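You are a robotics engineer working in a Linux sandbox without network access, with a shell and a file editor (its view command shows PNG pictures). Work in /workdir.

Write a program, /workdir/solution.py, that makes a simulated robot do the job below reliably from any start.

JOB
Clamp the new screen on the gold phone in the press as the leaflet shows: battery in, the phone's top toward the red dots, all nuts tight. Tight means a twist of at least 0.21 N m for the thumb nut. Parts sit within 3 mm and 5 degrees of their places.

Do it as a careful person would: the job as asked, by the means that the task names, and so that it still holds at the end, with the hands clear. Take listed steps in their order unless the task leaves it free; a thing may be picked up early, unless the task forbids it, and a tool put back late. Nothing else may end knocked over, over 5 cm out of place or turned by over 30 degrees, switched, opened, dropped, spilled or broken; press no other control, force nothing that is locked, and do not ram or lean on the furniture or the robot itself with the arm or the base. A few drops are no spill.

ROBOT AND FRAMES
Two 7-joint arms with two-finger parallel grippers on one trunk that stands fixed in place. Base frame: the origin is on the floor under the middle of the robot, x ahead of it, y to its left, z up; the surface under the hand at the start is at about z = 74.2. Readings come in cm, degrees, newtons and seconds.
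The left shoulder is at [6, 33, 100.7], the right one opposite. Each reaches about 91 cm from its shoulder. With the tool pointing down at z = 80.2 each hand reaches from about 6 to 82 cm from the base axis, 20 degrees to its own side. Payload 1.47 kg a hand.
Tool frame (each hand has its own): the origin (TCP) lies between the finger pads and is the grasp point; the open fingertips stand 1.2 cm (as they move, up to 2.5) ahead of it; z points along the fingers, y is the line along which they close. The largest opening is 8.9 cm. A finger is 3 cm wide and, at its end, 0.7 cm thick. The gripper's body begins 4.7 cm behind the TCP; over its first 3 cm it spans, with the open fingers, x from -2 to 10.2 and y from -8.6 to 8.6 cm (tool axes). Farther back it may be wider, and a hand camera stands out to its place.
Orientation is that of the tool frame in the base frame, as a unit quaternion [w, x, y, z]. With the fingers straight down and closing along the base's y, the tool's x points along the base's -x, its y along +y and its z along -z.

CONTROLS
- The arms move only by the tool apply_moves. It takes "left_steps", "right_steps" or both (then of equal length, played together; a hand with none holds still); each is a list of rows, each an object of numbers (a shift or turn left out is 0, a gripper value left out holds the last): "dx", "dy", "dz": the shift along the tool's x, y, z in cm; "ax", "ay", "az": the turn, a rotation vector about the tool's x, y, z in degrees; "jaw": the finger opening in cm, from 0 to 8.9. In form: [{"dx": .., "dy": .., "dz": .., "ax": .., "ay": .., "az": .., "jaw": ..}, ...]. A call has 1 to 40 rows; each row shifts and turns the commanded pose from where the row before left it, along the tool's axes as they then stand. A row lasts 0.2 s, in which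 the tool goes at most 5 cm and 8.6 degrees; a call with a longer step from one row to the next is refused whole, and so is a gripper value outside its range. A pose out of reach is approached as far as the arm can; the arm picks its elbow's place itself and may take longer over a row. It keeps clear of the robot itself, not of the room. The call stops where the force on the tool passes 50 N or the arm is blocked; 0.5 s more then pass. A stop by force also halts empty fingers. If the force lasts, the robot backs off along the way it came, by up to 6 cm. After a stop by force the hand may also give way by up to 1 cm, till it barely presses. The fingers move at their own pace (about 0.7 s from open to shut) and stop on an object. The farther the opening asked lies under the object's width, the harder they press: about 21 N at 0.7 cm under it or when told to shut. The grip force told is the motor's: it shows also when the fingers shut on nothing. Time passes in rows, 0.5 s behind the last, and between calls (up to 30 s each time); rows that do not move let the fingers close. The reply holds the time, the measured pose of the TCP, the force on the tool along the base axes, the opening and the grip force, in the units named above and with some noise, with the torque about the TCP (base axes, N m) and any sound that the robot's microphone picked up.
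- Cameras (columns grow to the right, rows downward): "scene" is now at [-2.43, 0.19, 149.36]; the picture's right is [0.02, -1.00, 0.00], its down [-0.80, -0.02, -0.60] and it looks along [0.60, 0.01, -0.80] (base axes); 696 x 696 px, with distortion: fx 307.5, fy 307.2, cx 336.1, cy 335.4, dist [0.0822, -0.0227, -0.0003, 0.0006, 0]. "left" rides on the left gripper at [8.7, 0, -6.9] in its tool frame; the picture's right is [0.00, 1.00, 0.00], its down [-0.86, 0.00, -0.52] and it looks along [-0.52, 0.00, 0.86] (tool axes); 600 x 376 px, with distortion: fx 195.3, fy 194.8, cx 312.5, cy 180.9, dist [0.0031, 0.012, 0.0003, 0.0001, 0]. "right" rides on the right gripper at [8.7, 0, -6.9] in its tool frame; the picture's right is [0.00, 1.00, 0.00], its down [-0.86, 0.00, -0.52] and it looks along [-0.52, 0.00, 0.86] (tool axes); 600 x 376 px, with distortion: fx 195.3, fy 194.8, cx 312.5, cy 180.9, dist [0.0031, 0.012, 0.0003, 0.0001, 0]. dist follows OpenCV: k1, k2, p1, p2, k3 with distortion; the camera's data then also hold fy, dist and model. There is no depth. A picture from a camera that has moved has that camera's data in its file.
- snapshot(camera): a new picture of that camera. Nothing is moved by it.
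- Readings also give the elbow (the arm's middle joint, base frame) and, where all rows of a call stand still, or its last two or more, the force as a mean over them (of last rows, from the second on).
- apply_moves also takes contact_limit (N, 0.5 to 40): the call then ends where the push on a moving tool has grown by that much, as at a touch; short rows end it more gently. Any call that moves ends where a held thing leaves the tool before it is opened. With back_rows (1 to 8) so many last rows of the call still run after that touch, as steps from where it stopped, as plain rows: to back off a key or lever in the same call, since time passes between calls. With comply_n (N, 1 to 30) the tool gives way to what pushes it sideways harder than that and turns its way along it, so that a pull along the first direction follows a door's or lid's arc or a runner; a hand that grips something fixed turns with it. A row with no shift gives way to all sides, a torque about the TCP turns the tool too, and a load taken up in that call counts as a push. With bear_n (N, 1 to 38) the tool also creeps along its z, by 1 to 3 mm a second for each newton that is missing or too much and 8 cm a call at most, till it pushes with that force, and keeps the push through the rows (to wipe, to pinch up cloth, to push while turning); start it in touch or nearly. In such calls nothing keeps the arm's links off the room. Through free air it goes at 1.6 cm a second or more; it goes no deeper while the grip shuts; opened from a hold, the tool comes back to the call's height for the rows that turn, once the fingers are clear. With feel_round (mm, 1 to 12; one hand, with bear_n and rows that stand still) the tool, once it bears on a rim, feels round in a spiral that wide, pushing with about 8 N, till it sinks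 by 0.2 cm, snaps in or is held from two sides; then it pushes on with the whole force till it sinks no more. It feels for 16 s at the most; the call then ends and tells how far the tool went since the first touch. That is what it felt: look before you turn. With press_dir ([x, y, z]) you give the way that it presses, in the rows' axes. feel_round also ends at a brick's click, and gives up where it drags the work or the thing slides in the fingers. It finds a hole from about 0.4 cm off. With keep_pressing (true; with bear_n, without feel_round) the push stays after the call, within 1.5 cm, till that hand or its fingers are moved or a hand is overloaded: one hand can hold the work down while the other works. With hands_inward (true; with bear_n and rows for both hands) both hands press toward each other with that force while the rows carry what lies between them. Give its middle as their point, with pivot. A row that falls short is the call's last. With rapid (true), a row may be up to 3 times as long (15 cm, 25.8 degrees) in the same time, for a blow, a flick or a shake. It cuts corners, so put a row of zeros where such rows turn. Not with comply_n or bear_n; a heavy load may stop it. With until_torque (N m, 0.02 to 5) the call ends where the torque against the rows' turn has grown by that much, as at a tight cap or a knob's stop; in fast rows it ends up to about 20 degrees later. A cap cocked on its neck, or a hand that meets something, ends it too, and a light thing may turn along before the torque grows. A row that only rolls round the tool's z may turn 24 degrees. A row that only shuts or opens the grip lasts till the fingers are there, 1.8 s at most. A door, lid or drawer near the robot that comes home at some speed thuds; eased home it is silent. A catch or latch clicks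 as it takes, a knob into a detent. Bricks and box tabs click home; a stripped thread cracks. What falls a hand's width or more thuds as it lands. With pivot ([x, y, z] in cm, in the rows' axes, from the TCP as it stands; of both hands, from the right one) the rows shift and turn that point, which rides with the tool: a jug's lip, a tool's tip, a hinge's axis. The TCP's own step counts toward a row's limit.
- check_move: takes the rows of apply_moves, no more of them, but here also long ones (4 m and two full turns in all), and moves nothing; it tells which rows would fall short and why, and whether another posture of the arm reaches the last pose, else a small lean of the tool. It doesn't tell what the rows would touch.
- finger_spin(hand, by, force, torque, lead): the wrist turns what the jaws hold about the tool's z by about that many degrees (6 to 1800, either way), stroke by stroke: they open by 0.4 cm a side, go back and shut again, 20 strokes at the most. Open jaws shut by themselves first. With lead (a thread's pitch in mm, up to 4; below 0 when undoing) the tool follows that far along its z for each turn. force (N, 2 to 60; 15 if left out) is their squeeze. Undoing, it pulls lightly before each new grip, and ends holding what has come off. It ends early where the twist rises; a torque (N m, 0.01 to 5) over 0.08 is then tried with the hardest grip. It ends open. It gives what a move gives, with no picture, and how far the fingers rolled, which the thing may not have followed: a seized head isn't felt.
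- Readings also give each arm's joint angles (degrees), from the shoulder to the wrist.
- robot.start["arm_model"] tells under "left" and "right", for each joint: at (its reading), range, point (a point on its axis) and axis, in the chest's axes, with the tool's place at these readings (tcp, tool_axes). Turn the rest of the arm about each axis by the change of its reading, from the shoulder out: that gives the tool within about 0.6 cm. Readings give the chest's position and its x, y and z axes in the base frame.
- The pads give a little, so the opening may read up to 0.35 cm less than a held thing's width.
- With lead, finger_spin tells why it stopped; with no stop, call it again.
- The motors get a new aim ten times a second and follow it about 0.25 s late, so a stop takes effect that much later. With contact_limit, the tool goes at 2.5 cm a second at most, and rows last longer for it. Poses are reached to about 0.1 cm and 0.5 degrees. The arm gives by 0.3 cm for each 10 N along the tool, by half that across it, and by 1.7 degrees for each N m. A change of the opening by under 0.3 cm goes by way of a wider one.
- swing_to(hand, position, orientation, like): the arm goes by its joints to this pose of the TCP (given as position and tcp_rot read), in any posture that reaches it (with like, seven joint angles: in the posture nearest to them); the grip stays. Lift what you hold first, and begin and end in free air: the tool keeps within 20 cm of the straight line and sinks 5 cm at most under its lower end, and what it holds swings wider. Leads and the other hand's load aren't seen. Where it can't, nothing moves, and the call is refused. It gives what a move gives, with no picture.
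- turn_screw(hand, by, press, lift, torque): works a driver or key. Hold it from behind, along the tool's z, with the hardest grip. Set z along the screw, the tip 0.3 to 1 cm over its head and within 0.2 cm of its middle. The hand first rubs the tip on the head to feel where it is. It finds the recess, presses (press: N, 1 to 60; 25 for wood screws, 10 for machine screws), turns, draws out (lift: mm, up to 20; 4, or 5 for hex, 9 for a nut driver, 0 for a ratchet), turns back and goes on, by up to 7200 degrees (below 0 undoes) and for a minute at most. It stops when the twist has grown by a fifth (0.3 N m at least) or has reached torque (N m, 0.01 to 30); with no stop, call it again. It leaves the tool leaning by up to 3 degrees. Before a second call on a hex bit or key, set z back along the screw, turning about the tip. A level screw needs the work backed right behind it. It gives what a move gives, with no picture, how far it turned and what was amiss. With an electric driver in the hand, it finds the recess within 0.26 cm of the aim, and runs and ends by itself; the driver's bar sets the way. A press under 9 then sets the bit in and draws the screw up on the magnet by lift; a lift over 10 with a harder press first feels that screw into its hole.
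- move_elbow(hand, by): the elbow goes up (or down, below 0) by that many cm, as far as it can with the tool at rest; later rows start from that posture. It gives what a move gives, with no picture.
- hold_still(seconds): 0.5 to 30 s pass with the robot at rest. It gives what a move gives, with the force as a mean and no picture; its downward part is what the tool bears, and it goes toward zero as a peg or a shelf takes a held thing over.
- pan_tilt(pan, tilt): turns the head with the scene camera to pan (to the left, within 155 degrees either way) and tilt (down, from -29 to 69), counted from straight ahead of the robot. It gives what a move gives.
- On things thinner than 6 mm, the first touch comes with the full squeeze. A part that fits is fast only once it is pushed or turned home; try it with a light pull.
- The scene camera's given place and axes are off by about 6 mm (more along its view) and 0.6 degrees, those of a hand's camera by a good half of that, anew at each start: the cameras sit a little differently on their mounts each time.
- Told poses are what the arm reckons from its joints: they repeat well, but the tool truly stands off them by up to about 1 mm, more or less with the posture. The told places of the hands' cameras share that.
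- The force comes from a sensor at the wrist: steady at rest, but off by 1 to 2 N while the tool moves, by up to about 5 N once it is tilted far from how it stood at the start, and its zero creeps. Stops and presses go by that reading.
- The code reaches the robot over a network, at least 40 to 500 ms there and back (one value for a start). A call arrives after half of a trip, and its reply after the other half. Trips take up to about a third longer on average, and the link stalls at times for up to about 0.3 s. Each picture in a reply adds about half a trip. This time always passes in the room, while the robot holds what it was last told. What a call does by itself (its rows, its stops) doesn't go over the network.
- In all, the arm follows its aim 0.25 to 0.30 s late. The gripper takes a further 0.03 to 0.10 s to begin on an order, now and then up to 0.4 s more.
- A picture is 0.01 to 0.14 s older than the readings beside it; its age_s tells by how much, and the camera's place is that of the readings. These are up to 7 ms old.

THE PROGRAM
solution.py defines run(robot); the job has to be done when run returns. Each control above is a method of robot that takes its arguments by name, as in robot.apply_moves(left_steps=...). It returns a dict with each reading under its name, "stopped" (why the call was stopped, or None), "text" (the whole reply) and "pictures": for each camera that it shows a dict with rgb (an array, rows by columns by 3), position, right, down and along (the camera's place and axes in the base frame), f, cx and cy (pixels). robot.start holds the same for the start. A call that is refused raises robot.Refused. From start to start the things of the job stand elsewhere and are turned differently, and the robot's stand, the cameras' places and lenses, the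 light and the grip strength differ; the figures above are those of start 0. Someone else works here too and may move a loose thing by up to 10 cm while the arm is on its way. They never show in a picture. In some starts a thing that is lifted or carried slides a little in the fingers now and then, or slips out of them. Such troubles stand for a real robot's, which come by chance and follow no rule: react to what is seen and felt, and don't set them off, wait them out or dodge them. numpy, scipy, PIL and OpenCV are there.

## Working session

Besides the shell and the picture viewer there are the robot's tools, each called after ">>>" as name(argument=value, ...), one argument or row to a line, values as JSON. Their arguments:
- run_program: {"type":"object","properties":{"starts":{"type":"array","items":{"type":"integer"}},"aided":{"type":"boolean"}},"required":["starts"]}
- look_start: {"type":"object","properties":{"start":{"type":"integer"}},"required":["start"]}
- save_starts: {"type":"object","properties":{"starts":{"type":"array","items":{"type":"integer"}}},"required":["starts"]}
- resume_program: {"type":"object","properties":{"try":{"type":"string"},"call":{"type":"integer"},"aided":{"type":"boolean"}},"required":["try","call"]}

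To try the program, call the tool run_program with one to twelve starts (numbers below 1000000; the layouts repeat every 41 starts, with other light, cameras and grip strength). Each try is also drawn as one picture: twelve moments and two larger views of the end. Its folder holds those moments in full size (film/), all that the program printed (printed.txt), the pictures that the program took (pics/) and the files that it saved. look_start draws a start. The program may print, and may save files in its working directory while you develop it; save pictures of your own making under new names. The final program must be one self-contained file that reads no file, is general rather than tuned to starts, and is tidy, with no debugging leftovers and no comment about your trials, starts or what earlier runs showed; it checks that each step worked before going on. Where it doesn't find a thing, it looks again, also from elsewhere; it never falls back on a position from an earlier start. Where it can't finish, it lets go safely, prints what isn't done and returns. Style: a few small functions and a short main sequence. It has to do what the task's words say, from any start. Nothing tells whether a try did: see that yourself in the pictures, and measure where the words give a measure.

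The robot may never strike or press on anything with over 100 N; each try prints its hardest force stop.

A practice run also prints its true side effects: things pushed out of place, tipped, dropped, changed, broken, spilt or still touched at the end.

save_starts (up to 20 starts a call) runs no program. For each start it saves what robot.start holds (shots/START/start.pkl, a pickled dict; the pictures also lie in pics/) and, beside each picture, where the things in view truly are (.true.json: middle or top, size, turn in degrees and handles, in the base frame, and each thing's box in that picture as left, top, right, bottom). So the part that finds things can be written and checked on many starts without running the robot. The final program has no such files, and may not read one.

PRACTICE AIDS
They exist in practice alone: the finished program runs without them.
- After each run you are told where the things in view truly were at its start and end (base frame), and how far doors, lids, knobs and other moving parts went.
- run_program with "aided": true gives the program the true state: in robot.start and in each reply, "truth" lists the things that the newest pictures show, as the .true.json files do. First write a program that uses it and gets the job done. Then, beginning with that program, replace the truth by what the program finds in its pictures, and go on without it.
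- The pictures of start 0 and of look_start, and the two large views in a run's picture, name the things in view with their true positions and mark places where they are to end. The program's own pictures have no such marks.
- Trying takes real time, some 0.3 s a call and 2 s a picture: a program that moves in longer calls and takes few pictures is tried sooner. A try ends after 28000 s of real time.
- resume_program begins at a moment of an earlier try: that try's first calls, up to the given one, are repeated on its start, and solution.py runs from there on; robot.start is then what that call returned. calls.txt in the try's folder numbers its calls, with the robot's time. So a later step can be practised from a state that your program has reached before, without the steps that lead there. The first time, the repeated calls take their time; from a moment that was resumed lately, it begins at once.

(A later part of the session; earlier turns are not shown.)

```bash
cd /workdir && wc -l src/*.py && cat src/a_geometry.py src/b_models.py
```

```text
  114 src/a_geometry.py
  171 src/b_models.py
  146 src/c_vision.py
  226 src/d_arm.py
  237 src/e_bench.py
  129 src/f_plan.py
  317 src/g_steps.py
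 1340 total
"""Clamp a new screen on the gold phone in the screen press, step by step as the leaflet shows.

Lengths are in cm and angles in degrees. A pose is a 4 x 4 matrix. A part's frame lies in the middle of its top face,
x along its length. The press's frame lies in the middle of its plate's top, x toward the red dots.
"""
import contextlib
import functools
import itertools
import re

import cv2
import numpy as np
from scipy.optimize import least_squares
from scipy.spatial.transform import Rotation

inv = np.linalg.inv
norm = np.linalg.norm


# ---------------------------------------------------------------- poses and boxes

def frame(x=0.0, y=0.0, z=0.0, yaw=0.0, pitch=0.0, roll=0.0):
    """A shift, then turns about z, y and x."""
    (cy, cp, cr), (sy, sp, sr) = np.cos(np.radians([yaw, pitch, roll])), np.sin(np.radians([yaw, pitch, roll]))
    return np.array([[cy * cp, cy * sp * sr - sy * cr, cy * sp * cr + sy * sr, x],
                     [sy * cp, sy * sp * sr + cy * cr, sy * sp * cr - cy * sr, y],
                     [-sp, cp * sr, cp * cr, z], [0, 0, 0, 1]])


def pose_of(rotation, position):
    pose = np.eye(4)
    pose[:3, :3], pose[:3, 3] = Rotation.from_matrix(rotation).as_matrix(), position
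    return pose


def carry(pose, points):
    return np.asarray(points) @ pose[:3, :3].T + pose[:3, 3]


def turn_of(rotation):
    return Rotation.from_matrix(rotation[:3, :3]).as_rotvec(degrees=True)


def rotation_by(turn):
    return Rotation.from_rotvec(turn, degrees=True).as_matrix()


def wrap(angle, period=360):
    return (angle + period / 2) % period - period / 2


def yaw_of(pose):
    return np.degrees(np.arctan2(pose[1, 0], pose[0, 0]))


def lean_of(pose):
    return np.degrees(np.arccos(min(1.0, abs(pose[2, 2]))))


def level(pose):
    return frame(*pose[:3, 3], yaw_of(pose))


def apart(a, b):
    """The level distance between two poses."""
    return norm(a[:2, 3] - b[:2, 3])


def box(x, y, z, pose=np.eye(4)):
    """A box with these spans in a frame: its pose, with its half sizes in the spare row."""
    spans = np.array([x, y, z], float)
    result = pose @ frame(*spans.mean(1))
    result[3, :3] = abs(spans[:, 1] - spans[:, 0]) / 2
    return result


def carry_boxes(pose, boxes):
    boxes = np.array(boxes).reshape(-1, 4, 4)
    boxes[:, :3, :3], boxes[:, :3, 3] = pose[:3, :3] @ boxes[:, :3, :3], carry(pose, boxes[:, :3, 3])
    return boxes


def gap(first, second):
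    """The least gap between two sets of boxes by separating axes; below 0 where they overlap."""
    first, second = np.asarray(first), np.asarray(second)
    near = norm(first[:, None, :3, 3] - second[None, :, :3, 3], axis=2) \
        - norm(first[:, 3, :3], axis=1)[:, None] - norm(second[:, 3, :3], axis=1) < 3
    if not near.any():
        return 3.0
    a, b = first[np.nonzero(near)[0]], second[np.nonzero(near)[1]]
    u, v = a[:, :3, :3].transpose(0, 2, 1), b[:, :3, :3].transpose(0, 2, 1)
    axes = np.concatenate([u, v, np.cross(u[:, :, None], v[:, None]).reshape(-1, 9, 3)], axis=1)
    length = norm(axes, axis=2)
    spans = sum((abs(axes @ c[:, :3, :3]) * c[:, None, 3, :3]).sum(2) for c in (a, b))
    gaps = (abs((axes * (a - b)[:, None, :3, 3]).sum(2)) - spans) / np.maximum(length, 1e-3)
    return min(3.0, np.where(length > 1e-3, gaps, -99).max(1).min())


def distance(points, solid):
    """How far the nearest of the points lies from a box."""
    return norm(np.maximum(abs((points - solid[:3, 3]) @ solid[:3, :3]) - solid[3, :3], 0), axis=1).min()


def screened(points, eye, boxes):
    """Which points have a box between them and the eye."""
    boxes = np.asarray(boxes).reshape(-1, 4, 4)
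    start = (points[None] - boxes[:, None, :3, 3]) @ boxes[:, :3, :3]
    way = (eye - points)[None] @ boxes[:, :3, :3] + 1e-9
    half = boxes[:, None, 3, :3]
    one, other = (-half - start) / way, (half - start) / way
    enter, leave = np.minimum(one, other).max(2), np.maximum(one, other).min(2)
    return ((enter < leave) & (leave > 0.02) & (enter < 1)).any(0)


# ---------------------------------------------------------------- what the things look like

# Colour mixes that fall across an edge from its inside to its outside; ANY stands for any change of colour.
MIXES = np.array([[1, -1, 0], [0.5, 0.5, -1], [-1, 0, 1], [1, -1, 0], [0.33, 0.34, 0.33], [0, 0, 0]])
RED, YELLOW, BLUE, NOT_GREEN, LIGHT, ANY = range(6)
FULL_CONTRAST = np.array([0.3, 0.25, 0.25, 0.1, 0.1, 0.06])
# An edge lies on the top face; on its rim, which stands out on the sides far from the camera; on the bottom's rim,
# which does so on the near sides; or on the bottom face. It shows by whether the top, and the side beside it, are in view.
FACE, FAR, NEAR, UNDER = range(4)
SHOWS = np.array([[[0, 0], [1, 1]], [[0, 1], [1, 0]], [[1, 0], [0, 1]], [[1, 1], [0, 0]]], bool)
UPWARD = np.array([0, 1, -1, 0])


def edge(points, normals, z, mix, sign=1, side=FACE):
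    """Rows of x, y, z, outward normal x and y, colour mix, sign of its fall, and side."""
    return np.column_stack(np.broadcast_arrays(*points.T, z, *normals.T, mix, sign, side)).astype(float)


def circle(x, y, radius, mix, sign=1, z=0.0, side=FACE, count=16):
    angles = np.arange(count) * 2 * np.pi / count
    normals = np.column_stack([np.cos(angles), np.sin(angles)])
    return edge([x, y] + radius * normals, normals, z, mix, sign, side)


def line(start, end, mix, sign=1, z=0.0, side=FACE, count=8):
    """A straight edge with its inside on the left."""
    way = np.subtract(end, start)
    points = start + np.linspace(0, 1, count)[:, None] * way
    return edge(points, np.tile([way[1], -way[0]], (count, 1)) / norm(way), z, mix, sign, side)


def mirrored(start, end, count):
    """A straight edge of a light thing, and its mirror image at the thing's other end."""
    return np.vstack([line(start, end, LIGHT, count=count),
                      line((-end[0], end[1]), (-start[0], start[1]), LIGHT, count=count)])


def oblong(x, y, length, width, mix, sign=1, z=0.0, side=FACE, corner=0.3, count=10):
    a, b = length / 2, width / 2
    c, d = a - corner, b - corner
    sides = [((a, -d), (a, d)), ((c, b), (-c, b)), ((-a, d), (-a, -d)), ((-c, -b), (c, -b))]
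    return np.vstack([line(np.add(p, (x, y)), np.add(q, (x, y)), mix, sign, z, side, count) for p, q in sides])


def outline(length, width, height, mix, sign=1, corner=0.7):
    """The silhouette of a slab: its top edges on the far sides and its bottom edges on the near ones."""
    return np.vstack([oblong(0, 0, length, width, mix, sign, 0, FAR, corner),
                      oblong(0, 0, length, width, mix, sign, -height, NEAR, corner)])


def rims(radius, height):
    """The silhouette of a yellow cylinder, from whichever side it is seen."""
    return np.vstack([circle(0, 0, radius, YELLOW, z=z, side=side, count=28) for z, side in ((0, FAR), (-height, NEAR))])


def blob(length, width, z):
    """A yellow patch of about this size: its long normals make it compare colours well inside and well outside."""
    return circle(0, 0, 0.5, YELLOW, z=z) * (length, width, 1, 3, 3, 1, 1, 1)


def pit(x, y, length, width, depth):
    """The three dark sides of the phone's bright bay: at its floor on the far sides, at its brim on the near ones."""
    edges = np.vstack([oblong(x, y, length, width, LIGHT, 1, z, side, 0.5) for z, side in ((-depth, FAR), (0, NEAR))])
    return edges[edges[:, 4] > -0.5]


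class Shape:
    """A kind of thing, or a way in which it lies: its size, the turn after which it looks the same (0: round),
    the groups of edges by which it is found, and those by which it is measured, given in the frame axes.
    A thing that has tipped over is set right by one of the rolls about its x."""

    def __init__(self, name, size, period, marks, details=(), instead=(), axes=np.eye(4), rolls=()):
        self.name, self.size, self.height, self.period, self.marks, self.rolls = name, size, size[2], period, marks, rolls
        edges = np.vstack(instead or [*marks, *details])
        self.points, self.normals, self.up = carry(axes, edges[:, :3]), edges[:, 3:5] @ axes[:3, :2].T, axes[:3, 2]
        self.mixes, self.signs, self.sides = edges[:, 5:].astype(int).T

    def settled(self, pose):
        """The pose, made level unless it clearly leans; the lean of a small ring is seen less well."""
        return level(pose) if lean_of(pose) < (4 if self.size[0] > 3 else 12) else pose

    def boxes(self, pose):
        a, b, z = self.size[0] / 2, self.size[1] / 2, (-self.height, 0)
        if self is STOP:
            return [box((-a, a), (-b, b), z, pose)] + [box((s * 2.97, s * a), (b, 2.45), z, pose) for s in (1, -1)]
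        if self.period == 0:
            return [box((-a, a), (-0.58 * a, 0.58 * a), z, pose @ frame(yaw=yaw)) for yaw in (0, 60, 120)]
        return [box((-a, a), (-b, b), z, pose)]


LONG, WIDE = 12.38, 5.78
STUDS = [(3.8, 4.8), (-3.8, -4.8), (3.8, -4.8), (-3.8, 4.8)]
PINS = [(7.5, 2.0), (7.5, -2.0), (-7.5, 2.0), (-7.5, -2.0)]
TABLE, MAT, TRAY, PIN_TOP, STOP_TOP, STUD_TOP = -1.4, -1.2, 0.07, 1.1, 2.3, 6.1

PRESS = Shape("press", (18.54, 12.96, 1.2), 360,
              [circle(7.6, 5.2, 0.8, RED, count=20), circle(7.6, -5.2, 0.8, RED, count=20),
               oblong(0, 0, 18.54, 12.96, NOT_GREEN, side=FAR, corner=0.9, count=20)],
              [circle(x, y, 0.75, LIGHT, z=2.85, count=20) for x, y in STUDS]
              + [circle(x, y, 0.325, LIGHT, z=6.12, side=FAR, count=14) for x, y in STUDS]
              + [circle(x, y, 0.28, LIGHT, z=1.01, count=10) for x, y in PINS]
              + [circle(0, y, 0.46, LIGHT, z=-0.53, count=12) for y in (7.7, -7.7)])
STOP = Shape("end stop", (7.4, 2.4, 2.3), 360,
             [circle(2, -0.05, 0.345, LIGHT, -1, count=12), circle(-2, -0.05, 0.345, LIGHT, -1, count=12),
              np.vstack([mirrored((3.7, -0.9), (3.7, 2.1), 5),
                         line((-3.4, -1.2), (3.4, -1.2), LIGHT), line((2.6, 1.2), (-2.6, 1.2), LIGHT)]),
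              np.vstack([mirrored((2.975, 2.2), (2.975, 1.5), 3), mirrored((3.45, 2.45), (3.2, 2.45), 2)])])
PAD = Shape("silicone pad", (LONG, WIDE, 0.5), 180, [outline(LONG, WIDE, 0.5, RED)])
PHONE = Shape("phone", (LONG, WIDE, 0.6), 360, [circle(5.09, -1.68, 0.4, RED), pit(-0.48, -0.89, 8.78, 3.6, 0.42)],
              [line((5.81, -2.0), (5.81, 2.0), YELLOW, -1, -0.2), line((5.0, 2.44), (-5.0, 2.44), YELLOW, -1)])
BATTERY = Shape("battery", (8.6, 3.35, 0.4), 360,
                [oblong(3.89, 0, 0.74, 2.42, RED, corner=0.22, count=9),
                 oblong(0, 0, 8.54, 3.36, ANY, side=FAR, count=7)])
SCREEN = Shape("screen", (LONG, WIDE, 0.3), 360,
               [oblong(5.37, -1.79, 1.11, 1.05, RED, corner=0.25, count=4), oblong(0, 0, 9.02, 5.08, LIGHT, -1),
                oblong(0, 0, LONG, WIDE, LIGHT, side=FAR, corner=1.0)])
PLATE = Shape("press plate", (LONG, WIDE, 1.0), 180, [oblong(0, 0, LONG, WIDE, ANY, corner=0.7)],
              [oblong(0, 0, LONG, WIDE, ANY, z=-1.0, side=NEAR, corner=0.7)])
BAR = Shape("clamp bar", (12.2, 2.0, 1.2), 180,
            [circle(4.8, 0, 0.48, BLUE, -1), circle(-4.8, 0, 0.48, BLUE, -1), oblong(0, 0, 12.2, 2.0, BLUE, corner=0.4)])
BUFFER = Shape("rubber buffer", (1.9, 1.9, 1.0), 0,
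               [circle(0, 0, 0.945, YELLOW, side=FAR, count=32), circle(0, 0, 0.435, YELLOW, -1, count=24)],
               [circle(0, 0, 0.925, YELLOW, z=-1.0, side=NEAR, count=32)])
NUT = Shape("thumb nut", (2.76, 2.76, 1.5), 0,
            [circle(0, 0, 1.375, YELLOW, count=32), circle(0, 0, 0.405, YELLOW, -1, count=24)],
            instead=[circle(0, 0, 1.375, ANY, count=36), circle(0, 0, 0.405, LIGHT, -1, count=20)])
STOP_ON_EARS = Shape("end stop on its ears", (7.4, 2.3, 3.65), 180, [oblong(0, 0, 7.4, 2.3, LIGHT)], rolls=(55, -55))
STOP_ON_BACK = Shape("end stop on its back", (7.4, 2.3, 3.65), 180,
                     [mirrored((3.7, -0.9), (3.7, 0.9), 6),
                      np.vstack([mirrored((3.15, -1.15), (3.5, -1.15), 3), mirrored((3.5, 1.15), (3.15, 1.15), 3)]),
                      np.vstack([line((-2.5, -1.15), (2.5, -1.15), LIGHT, z=-1.25),
                                 line((2.5, 1.15), (-2.5, 1.15), LIGHT, z=-1.25)])], rolls=(55, -55))
BAR_ON_SIDE = Shape("clamp bar on its side", (12.2, 1.2, 2.0), 180, [outline(12.2, 1.2, 2.0, BLUE, corner=0.3)],
                    rolls=(45, -45))
BUFFER_ON_RIM = Shape("rubber buffer on its rim", (1.9, 1.0, 1.9), 180, [blob(1.9, 1.4, -0.95)],
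                      instead=[rims(0.945, 1.0)], axes=frame(0, -0.5, -0.95, roll=90), rolls=(45, -45))
NUT_ON_RIM = Shape("thumb nut on its rim", (2.76, 2.0, 2.76), 360, [blob(2.76, 2.0, -1.38)],
                   instead=[rims(1.375, 1.0), circle(0, 0, 0.7, YELLOW, z=-1.5, side=NEAR, count=12),
                            circle(0, 0, 0.405, LIGHT, -1, count=8), circle(0, 0, 0.405, LIGHT, -1, -1.5, UNDER, 8)],
                   axes=frame(0, -0.5, -1.38, roll=90), rolls=(-80,))
NUT_HUB_UP = Shape("thumb nut with its hub up", NUT.size, 0, [circle(0, 0, 1.375, YELLOW, z=-0.5, count=32)],
                   instead=[circle(0, 0, 1.375, ANY, z=-0.5, count=28), circle(0, 0, 0.405, LIGHT, -1, count=20),
                            circle(0, 0, 0.7, ANY, side=FAR, count=16)], rolls=(90, -90))
LEAFLET_CORNER = Shape("leaflet", (12, 12, 0), 360, [line((0.5, 0), (6, 0), LIGHT), line((0, 6), (0, 0.5), LIGHT)],
                       [line((7, 0), (18, 0), LIGHT), line((0, 30), (0, 7), LIGHT, count=16)])
TIPPED = {STOP: (STOP_ON_EARS, STOP_ON_BACK), BAR: (BAR_ON_SIDE,), BUFFER: (BUFFER_ON_RIM,), NUT: (NUT_ON_RIM, NUT_HUB_UP)}
FLATS = (PAD, PHONE, BATTERY, SCREEN, PLATE)
NEEDED = {STOP: 2, PAD: 2, PHONE: 1, BATTERY: 1, SCREEN: 1, PLATE: 1, BAR: 2, BUFFER: 4, NUT: 4}
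RACKED_PHONES = box((-9.3, 9.3), (-52.8, -44.4), (TABLE, 14.2))
LEAFLET_LEAN = 28.8


def leaflet(x, y, width):
    """The room that a leaflet and its stand take, from its lower right corner on."""
    return box((0, 10), (0, width), (0, 30.3), frame(x, y, TABLE, pitch=LEAFLET_LEAN))


def furniture():
    """What stands round the press and must not be touched, the press's plate, and the studs and pins on that."""
    rack = [box((-11, 10.5), (-53.5, -44), (TABLE, 2.2)), RACKED_PHONES]
    dock = [box((-12, 16), (-110, -56), (TABLE, 3)), leaflet(20.4, -100, 46)]
    walls = [box((41, 60), (-110, 70), (TABLE, 80)), box((-70, 60), (55, 70), (TABLE, 80))]
    table = [box((-70, 60), (-110, 70), (-10, TABLE - 0.6))]
    plate = [box((-9.27, 9.27), (-6.48, 6.48), (MAT, -0.4)), box((-1, 1), (-8.7, 8.7), (MAT, -0.5))]
    posts = [box((-r, r), (-r, r), (0, top), frame(*place)) for places, r, top
             in ((STUDS, 0.72, 2.8), (STUDS, 0.38, STUD_TOP), (PINS, 0.3, PIN_TOP)) for place in places]
    return table + rack + dock + walls, plate, posts


ROOM, PRESS_PLATE, POSTS = furniture()
```

```bash
cd /workdir && cat src/c_vision.py src/d_arm.py
```

```text
# ---------------------------------------------------------------- seeing

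class View:
    """A hand camera's picture with the camera's and the tool's pose, and the boxes that hide things in it."""

    def __init__(self, picture, camera, tool, blinds, gains):
        self.picture, self.camera, self.tool, self.blinds = picture, camera, tool, list(blinds)
        self.rgb = (picture["rgb"] * gains).astype(np.float32)

    def project(self, points):
        p, local = self.picture, carry(inv(self.camera), points)
        x, y = np.clip(local[:, :2] / np.maximum(local[:, 2:], 0.1), -4, 4).T
        (k1, k2, p1, p2, k3), r2 = p["dist"], x * x + y * y
        scale = 1 + r2 * (k1 + r2 * (k2 + r2 * k3))
        return np.column_stack([p["f"] * (x * scale + 2 * p1 * x * y + p2 * (r2 + 2 * x * x)) + p["cx"],
                                p["fy"] * (y * scale + p1 * (r2 + 2 * y * y) + 2 * p2 * x * y) + p["cy"]])

    def colours(self, pixels):
        """The colours at a 2-D array of pixel places."""
        return cv2.remap(self.rgb, pixels.astype(np.float32), None, cv2.INTER_CUBIC, borderMode=cv2.BORDER_REPLICATE)

    def shows(self, points, blinds=()):
        pixels, size = self.project(points), np.array(self.rgb.shape[1::-1])
        inside = ((pixels > 4) & (pixels < size - 5)).all(1)
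        return inside & ~screened(points, self.camera[:3, 3], [*self.blinds, *blinds])


def white_balance(rgb):
    """Gains that make the bench, the largest pale surface in view, grey."""
    pixels = rgb[::4, ::4].reshape(-1, 3).astype(float)
    pale = pixels[(np.ptp(pixels, axis=1) < 0.3 * pixels.max(1)) & (pixels.min(1) > 70) & (pixels.max(1) < 245)]
    grey = np.median(pale, axis=0) if len(pale) else np.ones(3)
    return grey.mean() / grey


class Edges:
    """For each of a shape's edge points in view, the strongest edge of the picture within reach pixels of it."""

    def __init__(self, view, shape, pose, reach, blinds=()):
        points, normals, up = carry(pose, shape.points), shape.normals @ pose[:3, :3].T, pose[:3, :3] @ shape.up
        to_eye, pixels = view.camera[:3, 3] - points, view.project(points)
        facing = SHOWS[shape.sides, 1 * (to_eye @ up > 0), 1 * ((to_eye * normals).sum(1) > 0)]
        along, outward = (view.project(points + 0.02 * way) - pixels
                          for way in (np.cross(up, normals), normals + UPWARD[shape.sides, None] * up))
        across = along[:, ::-1] * [1, -1] / (norm(along, axis=1)[:, None] + 1e-9)
        across *= np.sign((outward * across).sum(1))[:, None]
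        steps = np.arange(-reach - 1, reach + 1.1, 0.25)
        profile = view.colours(pixels[:, None] + steps[:, None] * across[:, None])
        fall = profile[:, :-8] - profile[:, 8:]
        strength = np.where(shape.mixes[:, None] == ANY, norm(fall, axis=2) / 1.7,
                            (fall * MIXES[shape.mixes, None]).sum(2) * shape.signs[:, None])
        best = strength.argmax(1)
        peak = np.clip(best, 1, strength.shape[1] - 2)
        before, top, after = (strength[np.arange(len(best)), peak + k] for k in (-1, 0, 1))
        shift = steps[peak + 4] + 0.125 * np.clip((before - after) / (before - 2 * top + after - 1e-9), -1, 1)
        shown = facing & view.shows(points, blinds)
        real = shown & (best == peak) & (top > 8)
        self.view, self.expected = view, max(shown.sum(), 0.6 * facing.sum())
        self.points, self.across = shape.points[real], across[real]
        self.pixels = pixels[real] + shift[real, None] * self.across

    def misses(self, pose):
        """How many pixels the shape's edges lie off those of the picture if it has this pose."""
        return ((self.view.project(carry(pose, self.points)) - self.pixels) * self.across).sum(1)


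def soften(misses, scale):
    return scale * np.arctan(misses / scale)


def fit(views, shape, guess, spread, blinds=(), yaw=0.0, reaches=(4, 3, 2, 1.5)):
    """The pose near the guess that fits the edges best, and the share of the shape's edges that agree with it.

    spread tells how far the guess may be off in x, y, z, yaw, pitch and roll, in its own axes turned by yaw."""
    def moved(change):
        return guess @ frame(yaw=yaw) @ frame(*change * spread) @ frame(yaw=-yaw)

    def misses(change):
        pose = moved(change)
        return np.concatenate([edges.misses(pose) for edges in found])

    change = np.zeros(6)
    for reach in reaches:
        found = [Edges(view, shape, moved(change), reach, blinds) for view in views]
        if len(misses(change)) < 12:
            return guess, 0.0
        change = least_squares(lambda c: np.r_[soften(misses(c), reach / 2), 0.6 * c], change, max_nfev=10).x
    return moved(change), (abs(misses(change)) < 0.8).sum() / sum(edges.expected for edges in found)


def best_fit(views, shape, guesses, spread, blinds=(), yaw=0.0):
    return max((fit(views, shape, guess, spread, blinds, yaw) for guess in guesses), key=lambda result: result[1])


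def plausible(view, shape, pose):
    """The press plate has no marks but its outline, which other things share; its face has to be plain grey."""
    if shape is not PLATE:
        return True
    points = carry(pose, [(x, y, 0) for x in np.linspace(-5, 5, 7) for y in np.linspace(-2.2, 2.2, 4)])
    colours = view.colours(view.project(points)[None])[0]
    return ((np.ptp(colours, axis=1) < 0.16 * colours.max(1)) & (colours.min(1) > 65)).mean() > 0.75


def match(view, shape, plane, span, yaws, cell):
    """Maps, over a patch of a plane, of how well the shape's marks show there, and at which yaw they do best."""
    rim = int((norm(shape.size[:2]) / 2 + 1.5) / cell)
    xs, ys = ((np.arange(-rim, round(2 * s / cell) + rim + 1) * cell - s) for s in span)
    grid = np.stack(np.meshgrid(xs, ys, [0.0], indexing="ij"), -1).reshape(-1, 3)
    rows, columns = len(xs) - 2 * rim, len(ys) - 2 * rim

    @functools.cache
    def from_above(z):
        return view.colours(view.project(carry(plane @ frame(z=z), grid)).reshape(len(xs), len(ys), 2))

    @functools.cache
    def contrast(z, mix, sign, step):
        inner, outer = np.roll(from_above(z), step, (0, 1)), np.roll(from_above(z), np.negative(step), (0, 1))
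        fall = norm(inner - outer, axis=2) / 1.7 if mix == ANY else sign * (inner - outer) @ MIXES[mix]
        return np.clip(fall / ((inner + outer).mean(2) + 30) / FULL_CONTRAST[mix], -0.5, 1).astype(np.float32)

    best, best_yaw = np.zeros((rows, columns), np.float32), np.zeros((rows, columns))
    for yaw in yaws:
        turn, score = frame(yaw=yaw)[:2, :2].T, np.ones_like(best)
        for mark in shape.marks:
            z, mark, total = mark[:, 2].max(), mark[mark[:, 7] != NEAR], np.zeros_like(best)
            places = np.rint(mark[:, :2] @ turn / cell).astype(int) + rim
            steps = np.rint(mark[:, 3:5] @ turn * max(1.2, 0.2 / cell)).astype(int)
            for (i, j), step, (mix, sign) in zip(places, steps, mark[:, 5:7].astype(int)):
                total += contrast(z, mix, sign, tuple(step))[i:i + rows, j:j + columns]
            score *= np.maximum(total / len(mark), 0)
        best_yaw[score > best], best = yaw, np.maximum(best, score)
    return best ** (1 / len(shape.marks)), best_yaw


def detect(view, shape, plane, span, turn=180, cell=0.2, count=1):
    """The best places for the shape within span and turn of a pose, as (score, pose), the best first."""
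    turn = min(turn, shape.period / 2)
    score, yaw = match(view, shape, plane, span, np.arange(-turn, turn + 1, 3), cell)
    found = []
    while len(found) < count and score.max() > 0.3:
        i, j = np.unravel_index(score.argmax(), score.shape)
        found.append((float(score[i, j]), plane @ frame(i * cell - span[0], j * cell - span[1], 0, yaw[i, j])))
        cv2.circle(score, (int(j), int(i)), int(0.8 * shape.size[1] / cell), 0, -1)
    return found


# ---------------------------------------------------------------- the arms

DOWN = frame(roll=180)
OPEN = 8.9
STEP, TURN_STEP = 0.1, 0.573


class Trouble(Exception):
    """A step did not work."""


def tips(width):
    """How far the fingertips stand ahead of the TCP at this opening."""
    return np.sqrt(5.5 ** 2 - (width / 2 - 0.9) ** 2) - 2.99


@functools.cache
def hand_boxes(width):
    """The fingers, their links, the body, the wrist and, last, the camera, in the tool's frame."""
    tip, y = tips(width), width / 2
    fingers = [box((-1.5, 1.5), (side * y, side * (y + thick)), (tip - end, tip - start)) for side in (1, -1)
               for thick, start, end in ((0.7, 0, 0.9), (1.4, 0.9, 4), (3.2, 4, 6.5), (4.3, 6.5, 10))]
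    return fingers + [box((-2.2, 2.2), (-5.2, 5.2), (-8, -4.7)), box((-5.5, 4), (-5.2, 5.2), (-18, -8)),
                      box((-7, 7), (-7, 7), (-32, -18)), box((2, 11.2), (-1.6, 1.6), (-11, -6.2))]


def hand_at(x, y, z, yaw=0.0, tilt=0.0):
    """A tool pose with the fingers down, leaning by tilt toward the camera's side, which lies at yaw."""
    return frame(x, y, z, yaw, -tilt) @ DOWN


def raised(pose, by):
    return frame(z=by) @ pose


HOMES = {1: hand_at(-2, 33, 26), -1: hand_at(-22, -40, 27)}


class Arm:
    """One arm with its camera. Poses are counted from origin, which is the press as this arm reckons it;
    until that is found, it is a place on the bench straight ahead."""

    def __init__(self, robot, side):
        self.robot, self.side, self.sign = robot, side, 1 if side == "left" else -1
        self.origin, self.mount_error, self.gains = frame(60, 0, 75.4), np.eye(4), np.ones(3)
        self.home, self.grip = HOMES[self.sign], None
        model = robot.start["arm_model"][side]
        chest = pose_of(np.transpose(robot.start["chest axes"]), robot.start["chest position"])
        self.points, self.axes = carry(chest, model["point"]), model["axis"] @ chest[:3, :3].T
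        self.rest, self.limits = np.array(model["at"]), np.array(model["range"])
        self.rest_tool = chest @ pose_of(np.transpose(model["tool_axes"]), model["tcp"])
        self.read(robot.start)
        self.told_aim = self.told

    def read(self, reply):
        turn = Rotation.from_quat(np.roll(reply[self.side + "_tcp_rot"], -1))
        self.told = pose_of(turn.as_matrix(), reply[self.side + "_position"])
        self.width, self.joints = reply[self.side + "_grip_width"], np.array(reply[self.side + "_joint angles"])
        self.reply = reply

    @property
    def pose(self):
        return inv(self.origin) @ self.told

    @property
    def aim(self):
        return inv(self.origin) @ self.told_aim

    @property
    def shoulder(self):
        return carry(inv(self.origin), self.points[0])

    def bearing(self, pose):
        """The direction from the shoulder to a pose."""
        x, y, _ = pose[:3, 3] - self.shoulder
        return np.degrees(np.arctan2(y, x))

    def forward(self, angles):
        """The tool's pose in the base frame, and a point and the direction of each joint's axis."""
        pose, points, axes = np.eye(4), [], []
        for point, axis, angle in zip(self.points, self.axes, np.radians(angles - self.rest)):
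            points.append(carry(pose, point))
            axes.append(pose[:3, :3] @ axis)
            turn = np.eye(4)
            turn[:3, :3] = cv2.Rodrigues(axis * angle)[0]
            turn[:3, 3] = point - turn[:3, :3] @ point
            pose = pose @ turn
        return pose @ self.rest_tool, np.array(points), np.array(axes)

    def solve(self, goal, angles):
        """The joint angles near these, the upper arm's roll kept, that bring the tool to a pose in the base frame."""
        angles, free = np.array(angles, float), [0, 1, 3, 4, 5, 6]
        for _ in range(25):
            tool, points, axes = self.forward(angles)
            error = np.r_[goal[:3, 3] - tool[:3, 3], 30 * cv2.Rodrigues(goal[:3, :3] @ tool[:3, :3].T)[0].ravel()]
            if abs(error).max() < 0.05:
                return angles
            slopes = np.c_[np.cross(axes, tool[:3, 3] - points), 30 * axes].T[:, free]
            change = np.linalg.solve(slopes.T @ slopes + np.eye(6), slopes.T @ error)
            angles[free] += np.degrees(change) / max(1, abs(change).max() / 0.5)
        return None

    def at_ease(self, angles, slack, room):
        """Whether the joints have some way to spare, elbow and wrist are well bent, the elbow keeps off the side wall,
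        and the middle line of the forearm has this much room to the phones in their rack."""
        spare = np.minimum(angles - self.limits[:, 0], self.limits[:, 1] - angles)
        leaning = -24 * np.sin(np.radians(angles[1] + 2 * slack))
        forearm = carry(inv(self.origin), np.linspace(*self.forward(angles)[1][3:5], 6))
        return ((spare > np.array([10, 10, 10, 2, 10, 10, 20]) * (1 - slack / 2)).all()
                and angles[3] > 38 - 10 * slack and angles[5] > 20 - 8 * slack
                and leaning < max(2, 40.5 - self.shoulder[1]) and distance(forearm, RACKED_PHONES) > room)

    def posture(self, pose, slack=0.0, room=8.0):
        """The joint angles that reach the pose with the elbow up, away from the other hand's home; else None.
        A slack of up to 1 lets the arm go nearer to its limits."""
        if apart(pose, HOMES[-self.sign]) < 20 - 3 * slack:
            return None
        bearing = self.bearing(pose)
        guess = -self.sign * bearing, 30, 0, 95, 0, 55, self.sign * wrap(yaw_of(pose) - bearing)
        angles = self.solve(self.origin @ pose, guess)
        return angles if angles is not None and self.at_ease(angles, slack, room) else None

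    def call(self, control, **arguments):
        """Runs one of the robot's controls and tells why it was stopped, if it was."""
        try:
            self.read(getattr(self.robot, control)(**arguments))
        except self.robot.Refused as refusal:
            raise Trouble(f"{control} was refused: {refusal}") from refusal
        stop = self.reply["stopped"] or "out of reach" in self.reply["text"] and "a pose was out of reach"
        if stop or control != "apply_moves" or "bear_n" in arguments:
            self.told_aim = self.told
        return stop or ""

    def play(self, rows, **limits):
        return self.call("apply_moves", **{self.side + "_steps": rows}, **limits)

    def glide(self, poses, **limits):
        """Goes through the poses, one row each; tells why it was stopped, if it was."""
        for first in range(0, len(poses), 40):
            rows = []
            for pose in poses[first:first + 40]:
                step = inv(self.aim) @ pose
                row = np.round([*step[:3, 3], *turn_of(step)], 2)
                rows.append(dict(zip(("dx", "dy", "dz", "ax", "ay", "az"), row.tolist())))
                self.told_aim = self.told_aim @ pose_of(rotation_by(row[3:]), row[:3])
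            if stop := self.play(rows, **limits):
                return stop
        return ""

    def follow(self, poses):
        if stop := self.glide(poses):
            raise Trouble(stop)

    def between(self, start, end, step=2.5):
        """Poses along a straight line; the hand turns the way that keeps the wrist off its stop."""
        yaws = [self.bearing(p) + wrap(yaw_of(p) - self.bearing(p)) for p in (start, end)]
        leans = [turn_of(frame(yaw=-yaw) @ p @ DOWN) for yaw, p in zip(yaws, (start, end))]
        turn = abs(yaws[1] - yaws[0]) + norm(leans[1] - leans[0])
        count = int(max(norm(end[:3, 3] - start[:3, 3]) / step - 0.01, turn / 8)) + 1
        return [frame(*place, yaw) @ pose_of(rotation_by(lean), 0) @ DOWN for place, yaw, lean in zip(
            *(np.linspace(*ends, count + 1)[1:] for ends in ((start[:3, 3], end[:3, 3]), yaws, leans)))]

    def move(self, pose, step=1.0):
        self.follow(self.between(self.aim, pose, step))

    def rise_to(self, height):
        if self.aim[2, 3] < height:
            self.move(raised(self.aim, height - self.aim[2, 3]), 2)

    def align(self, pose, exactly=True):
        """Goes as near to the pose as the steps allow in which the arm takes its aim."""
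        for _ in range(3 if exactly else 1):
            shift = np.round((pose - self.pose)[:3, 3] / STEP * 0.92) * STEP
            turn = np.round(turn_of(pose @ inv(self.pose)) / TURN_STEP * 0.8) * TURN_STEP
            if not shift[:2].any() and not turn.any() and abs(shift[2]) < 0.15:
                return
            self.move(pose_of(rotation_by(turn) @ self.aim[:3, :3], self.aim[:3, 3] + shift))

    def lower(self, *stages, limit=3):
        """Sinks straight down to each (height of the TCP, row length) in turn; tells whether it touched something."""
        poses = [self.aim]
        for height, step in stages:
            if height < poses[-1][2, 3]:
                poses += self.between(poses[-1], raised(poses[-1], height - poses[-1][2, 3]), step)
        return bool(self.glide(poses[1:], contact_limit=limit))

    def bear(self, rows, **options):
        """Plays the rows while pushing lightly straight down."""
        self.play(rows, bear_n=5, press_dir=(-self.pose[2, :3]).round(3).tolist(), **options)

    def swing(self, pose, angles=None):
        """Goes by the joints, in free air, to the pose in this posture or the one with the elbow up."""
        angles, goal = self.posture(pose) if angles is None else angles, self.origin @ pose
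        if angles is None:
            raise Trouble(f"the {self.side} arm cannot reach a place")
        self.call("swing_to", hand=self.side, position=goal[:3, 3].tolist(), like=angles.tolist(),
                  orientation=np.roll(Rotation.from_matrix(goal[:3, :3]).as_quat(), 1).tolist())

    def straighten(self):
        """Brings the elbow, which drifts as the hand moves, back up; in small steps, so that the tool stays put."""
        pose, roll = self.aim, self.joints[2]
        for angle in np.linspace(roll, 0, int(abs(roll) / 14 + 0.5) + 1)[1:]:
            angles = self.solve(self.origin @ pose, [*self.joints[:2], angle, *self.joints[3:]])
            if angles is not None and abs(angles - self.joints).max() < 60:
                with contextlib.suppress(Trouble):
                    self.swing(pose, angles)

    def unwind(self):
        """Rolls the hand back to the middle of the wrist's range."""
        roll = self.sign * self.joints[6]
        self.follow([self.aim @ frame(yaw=angle) for angle in np.linspace(0, roll, int(abs(roll) / 8) + 2)[1:]])

    def jaw(self, width):
        self.play([{"jaw": float(np.clip(width, 0, OPEN))}, {}])

    @property
    def loaded(self):
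        return self.reply[self.side + "_grasp_force"] > 4 and self.width > 0.2

    def look(self):
        picture = self.robot.snapshot(camera=self.side)["pictures"][self.side]
        camera = pose_of(np.column_stack([picture[axis] for axis in ("right", "down", "along")]), picture["position"])
        hand = carry_boxes(self.pose, hand_boxes(round(self.width, 1))[:-1])
        return View(picture, inv(self.origin) @ camera @ self.mount_error, self.pose, hand, self.gains)
```

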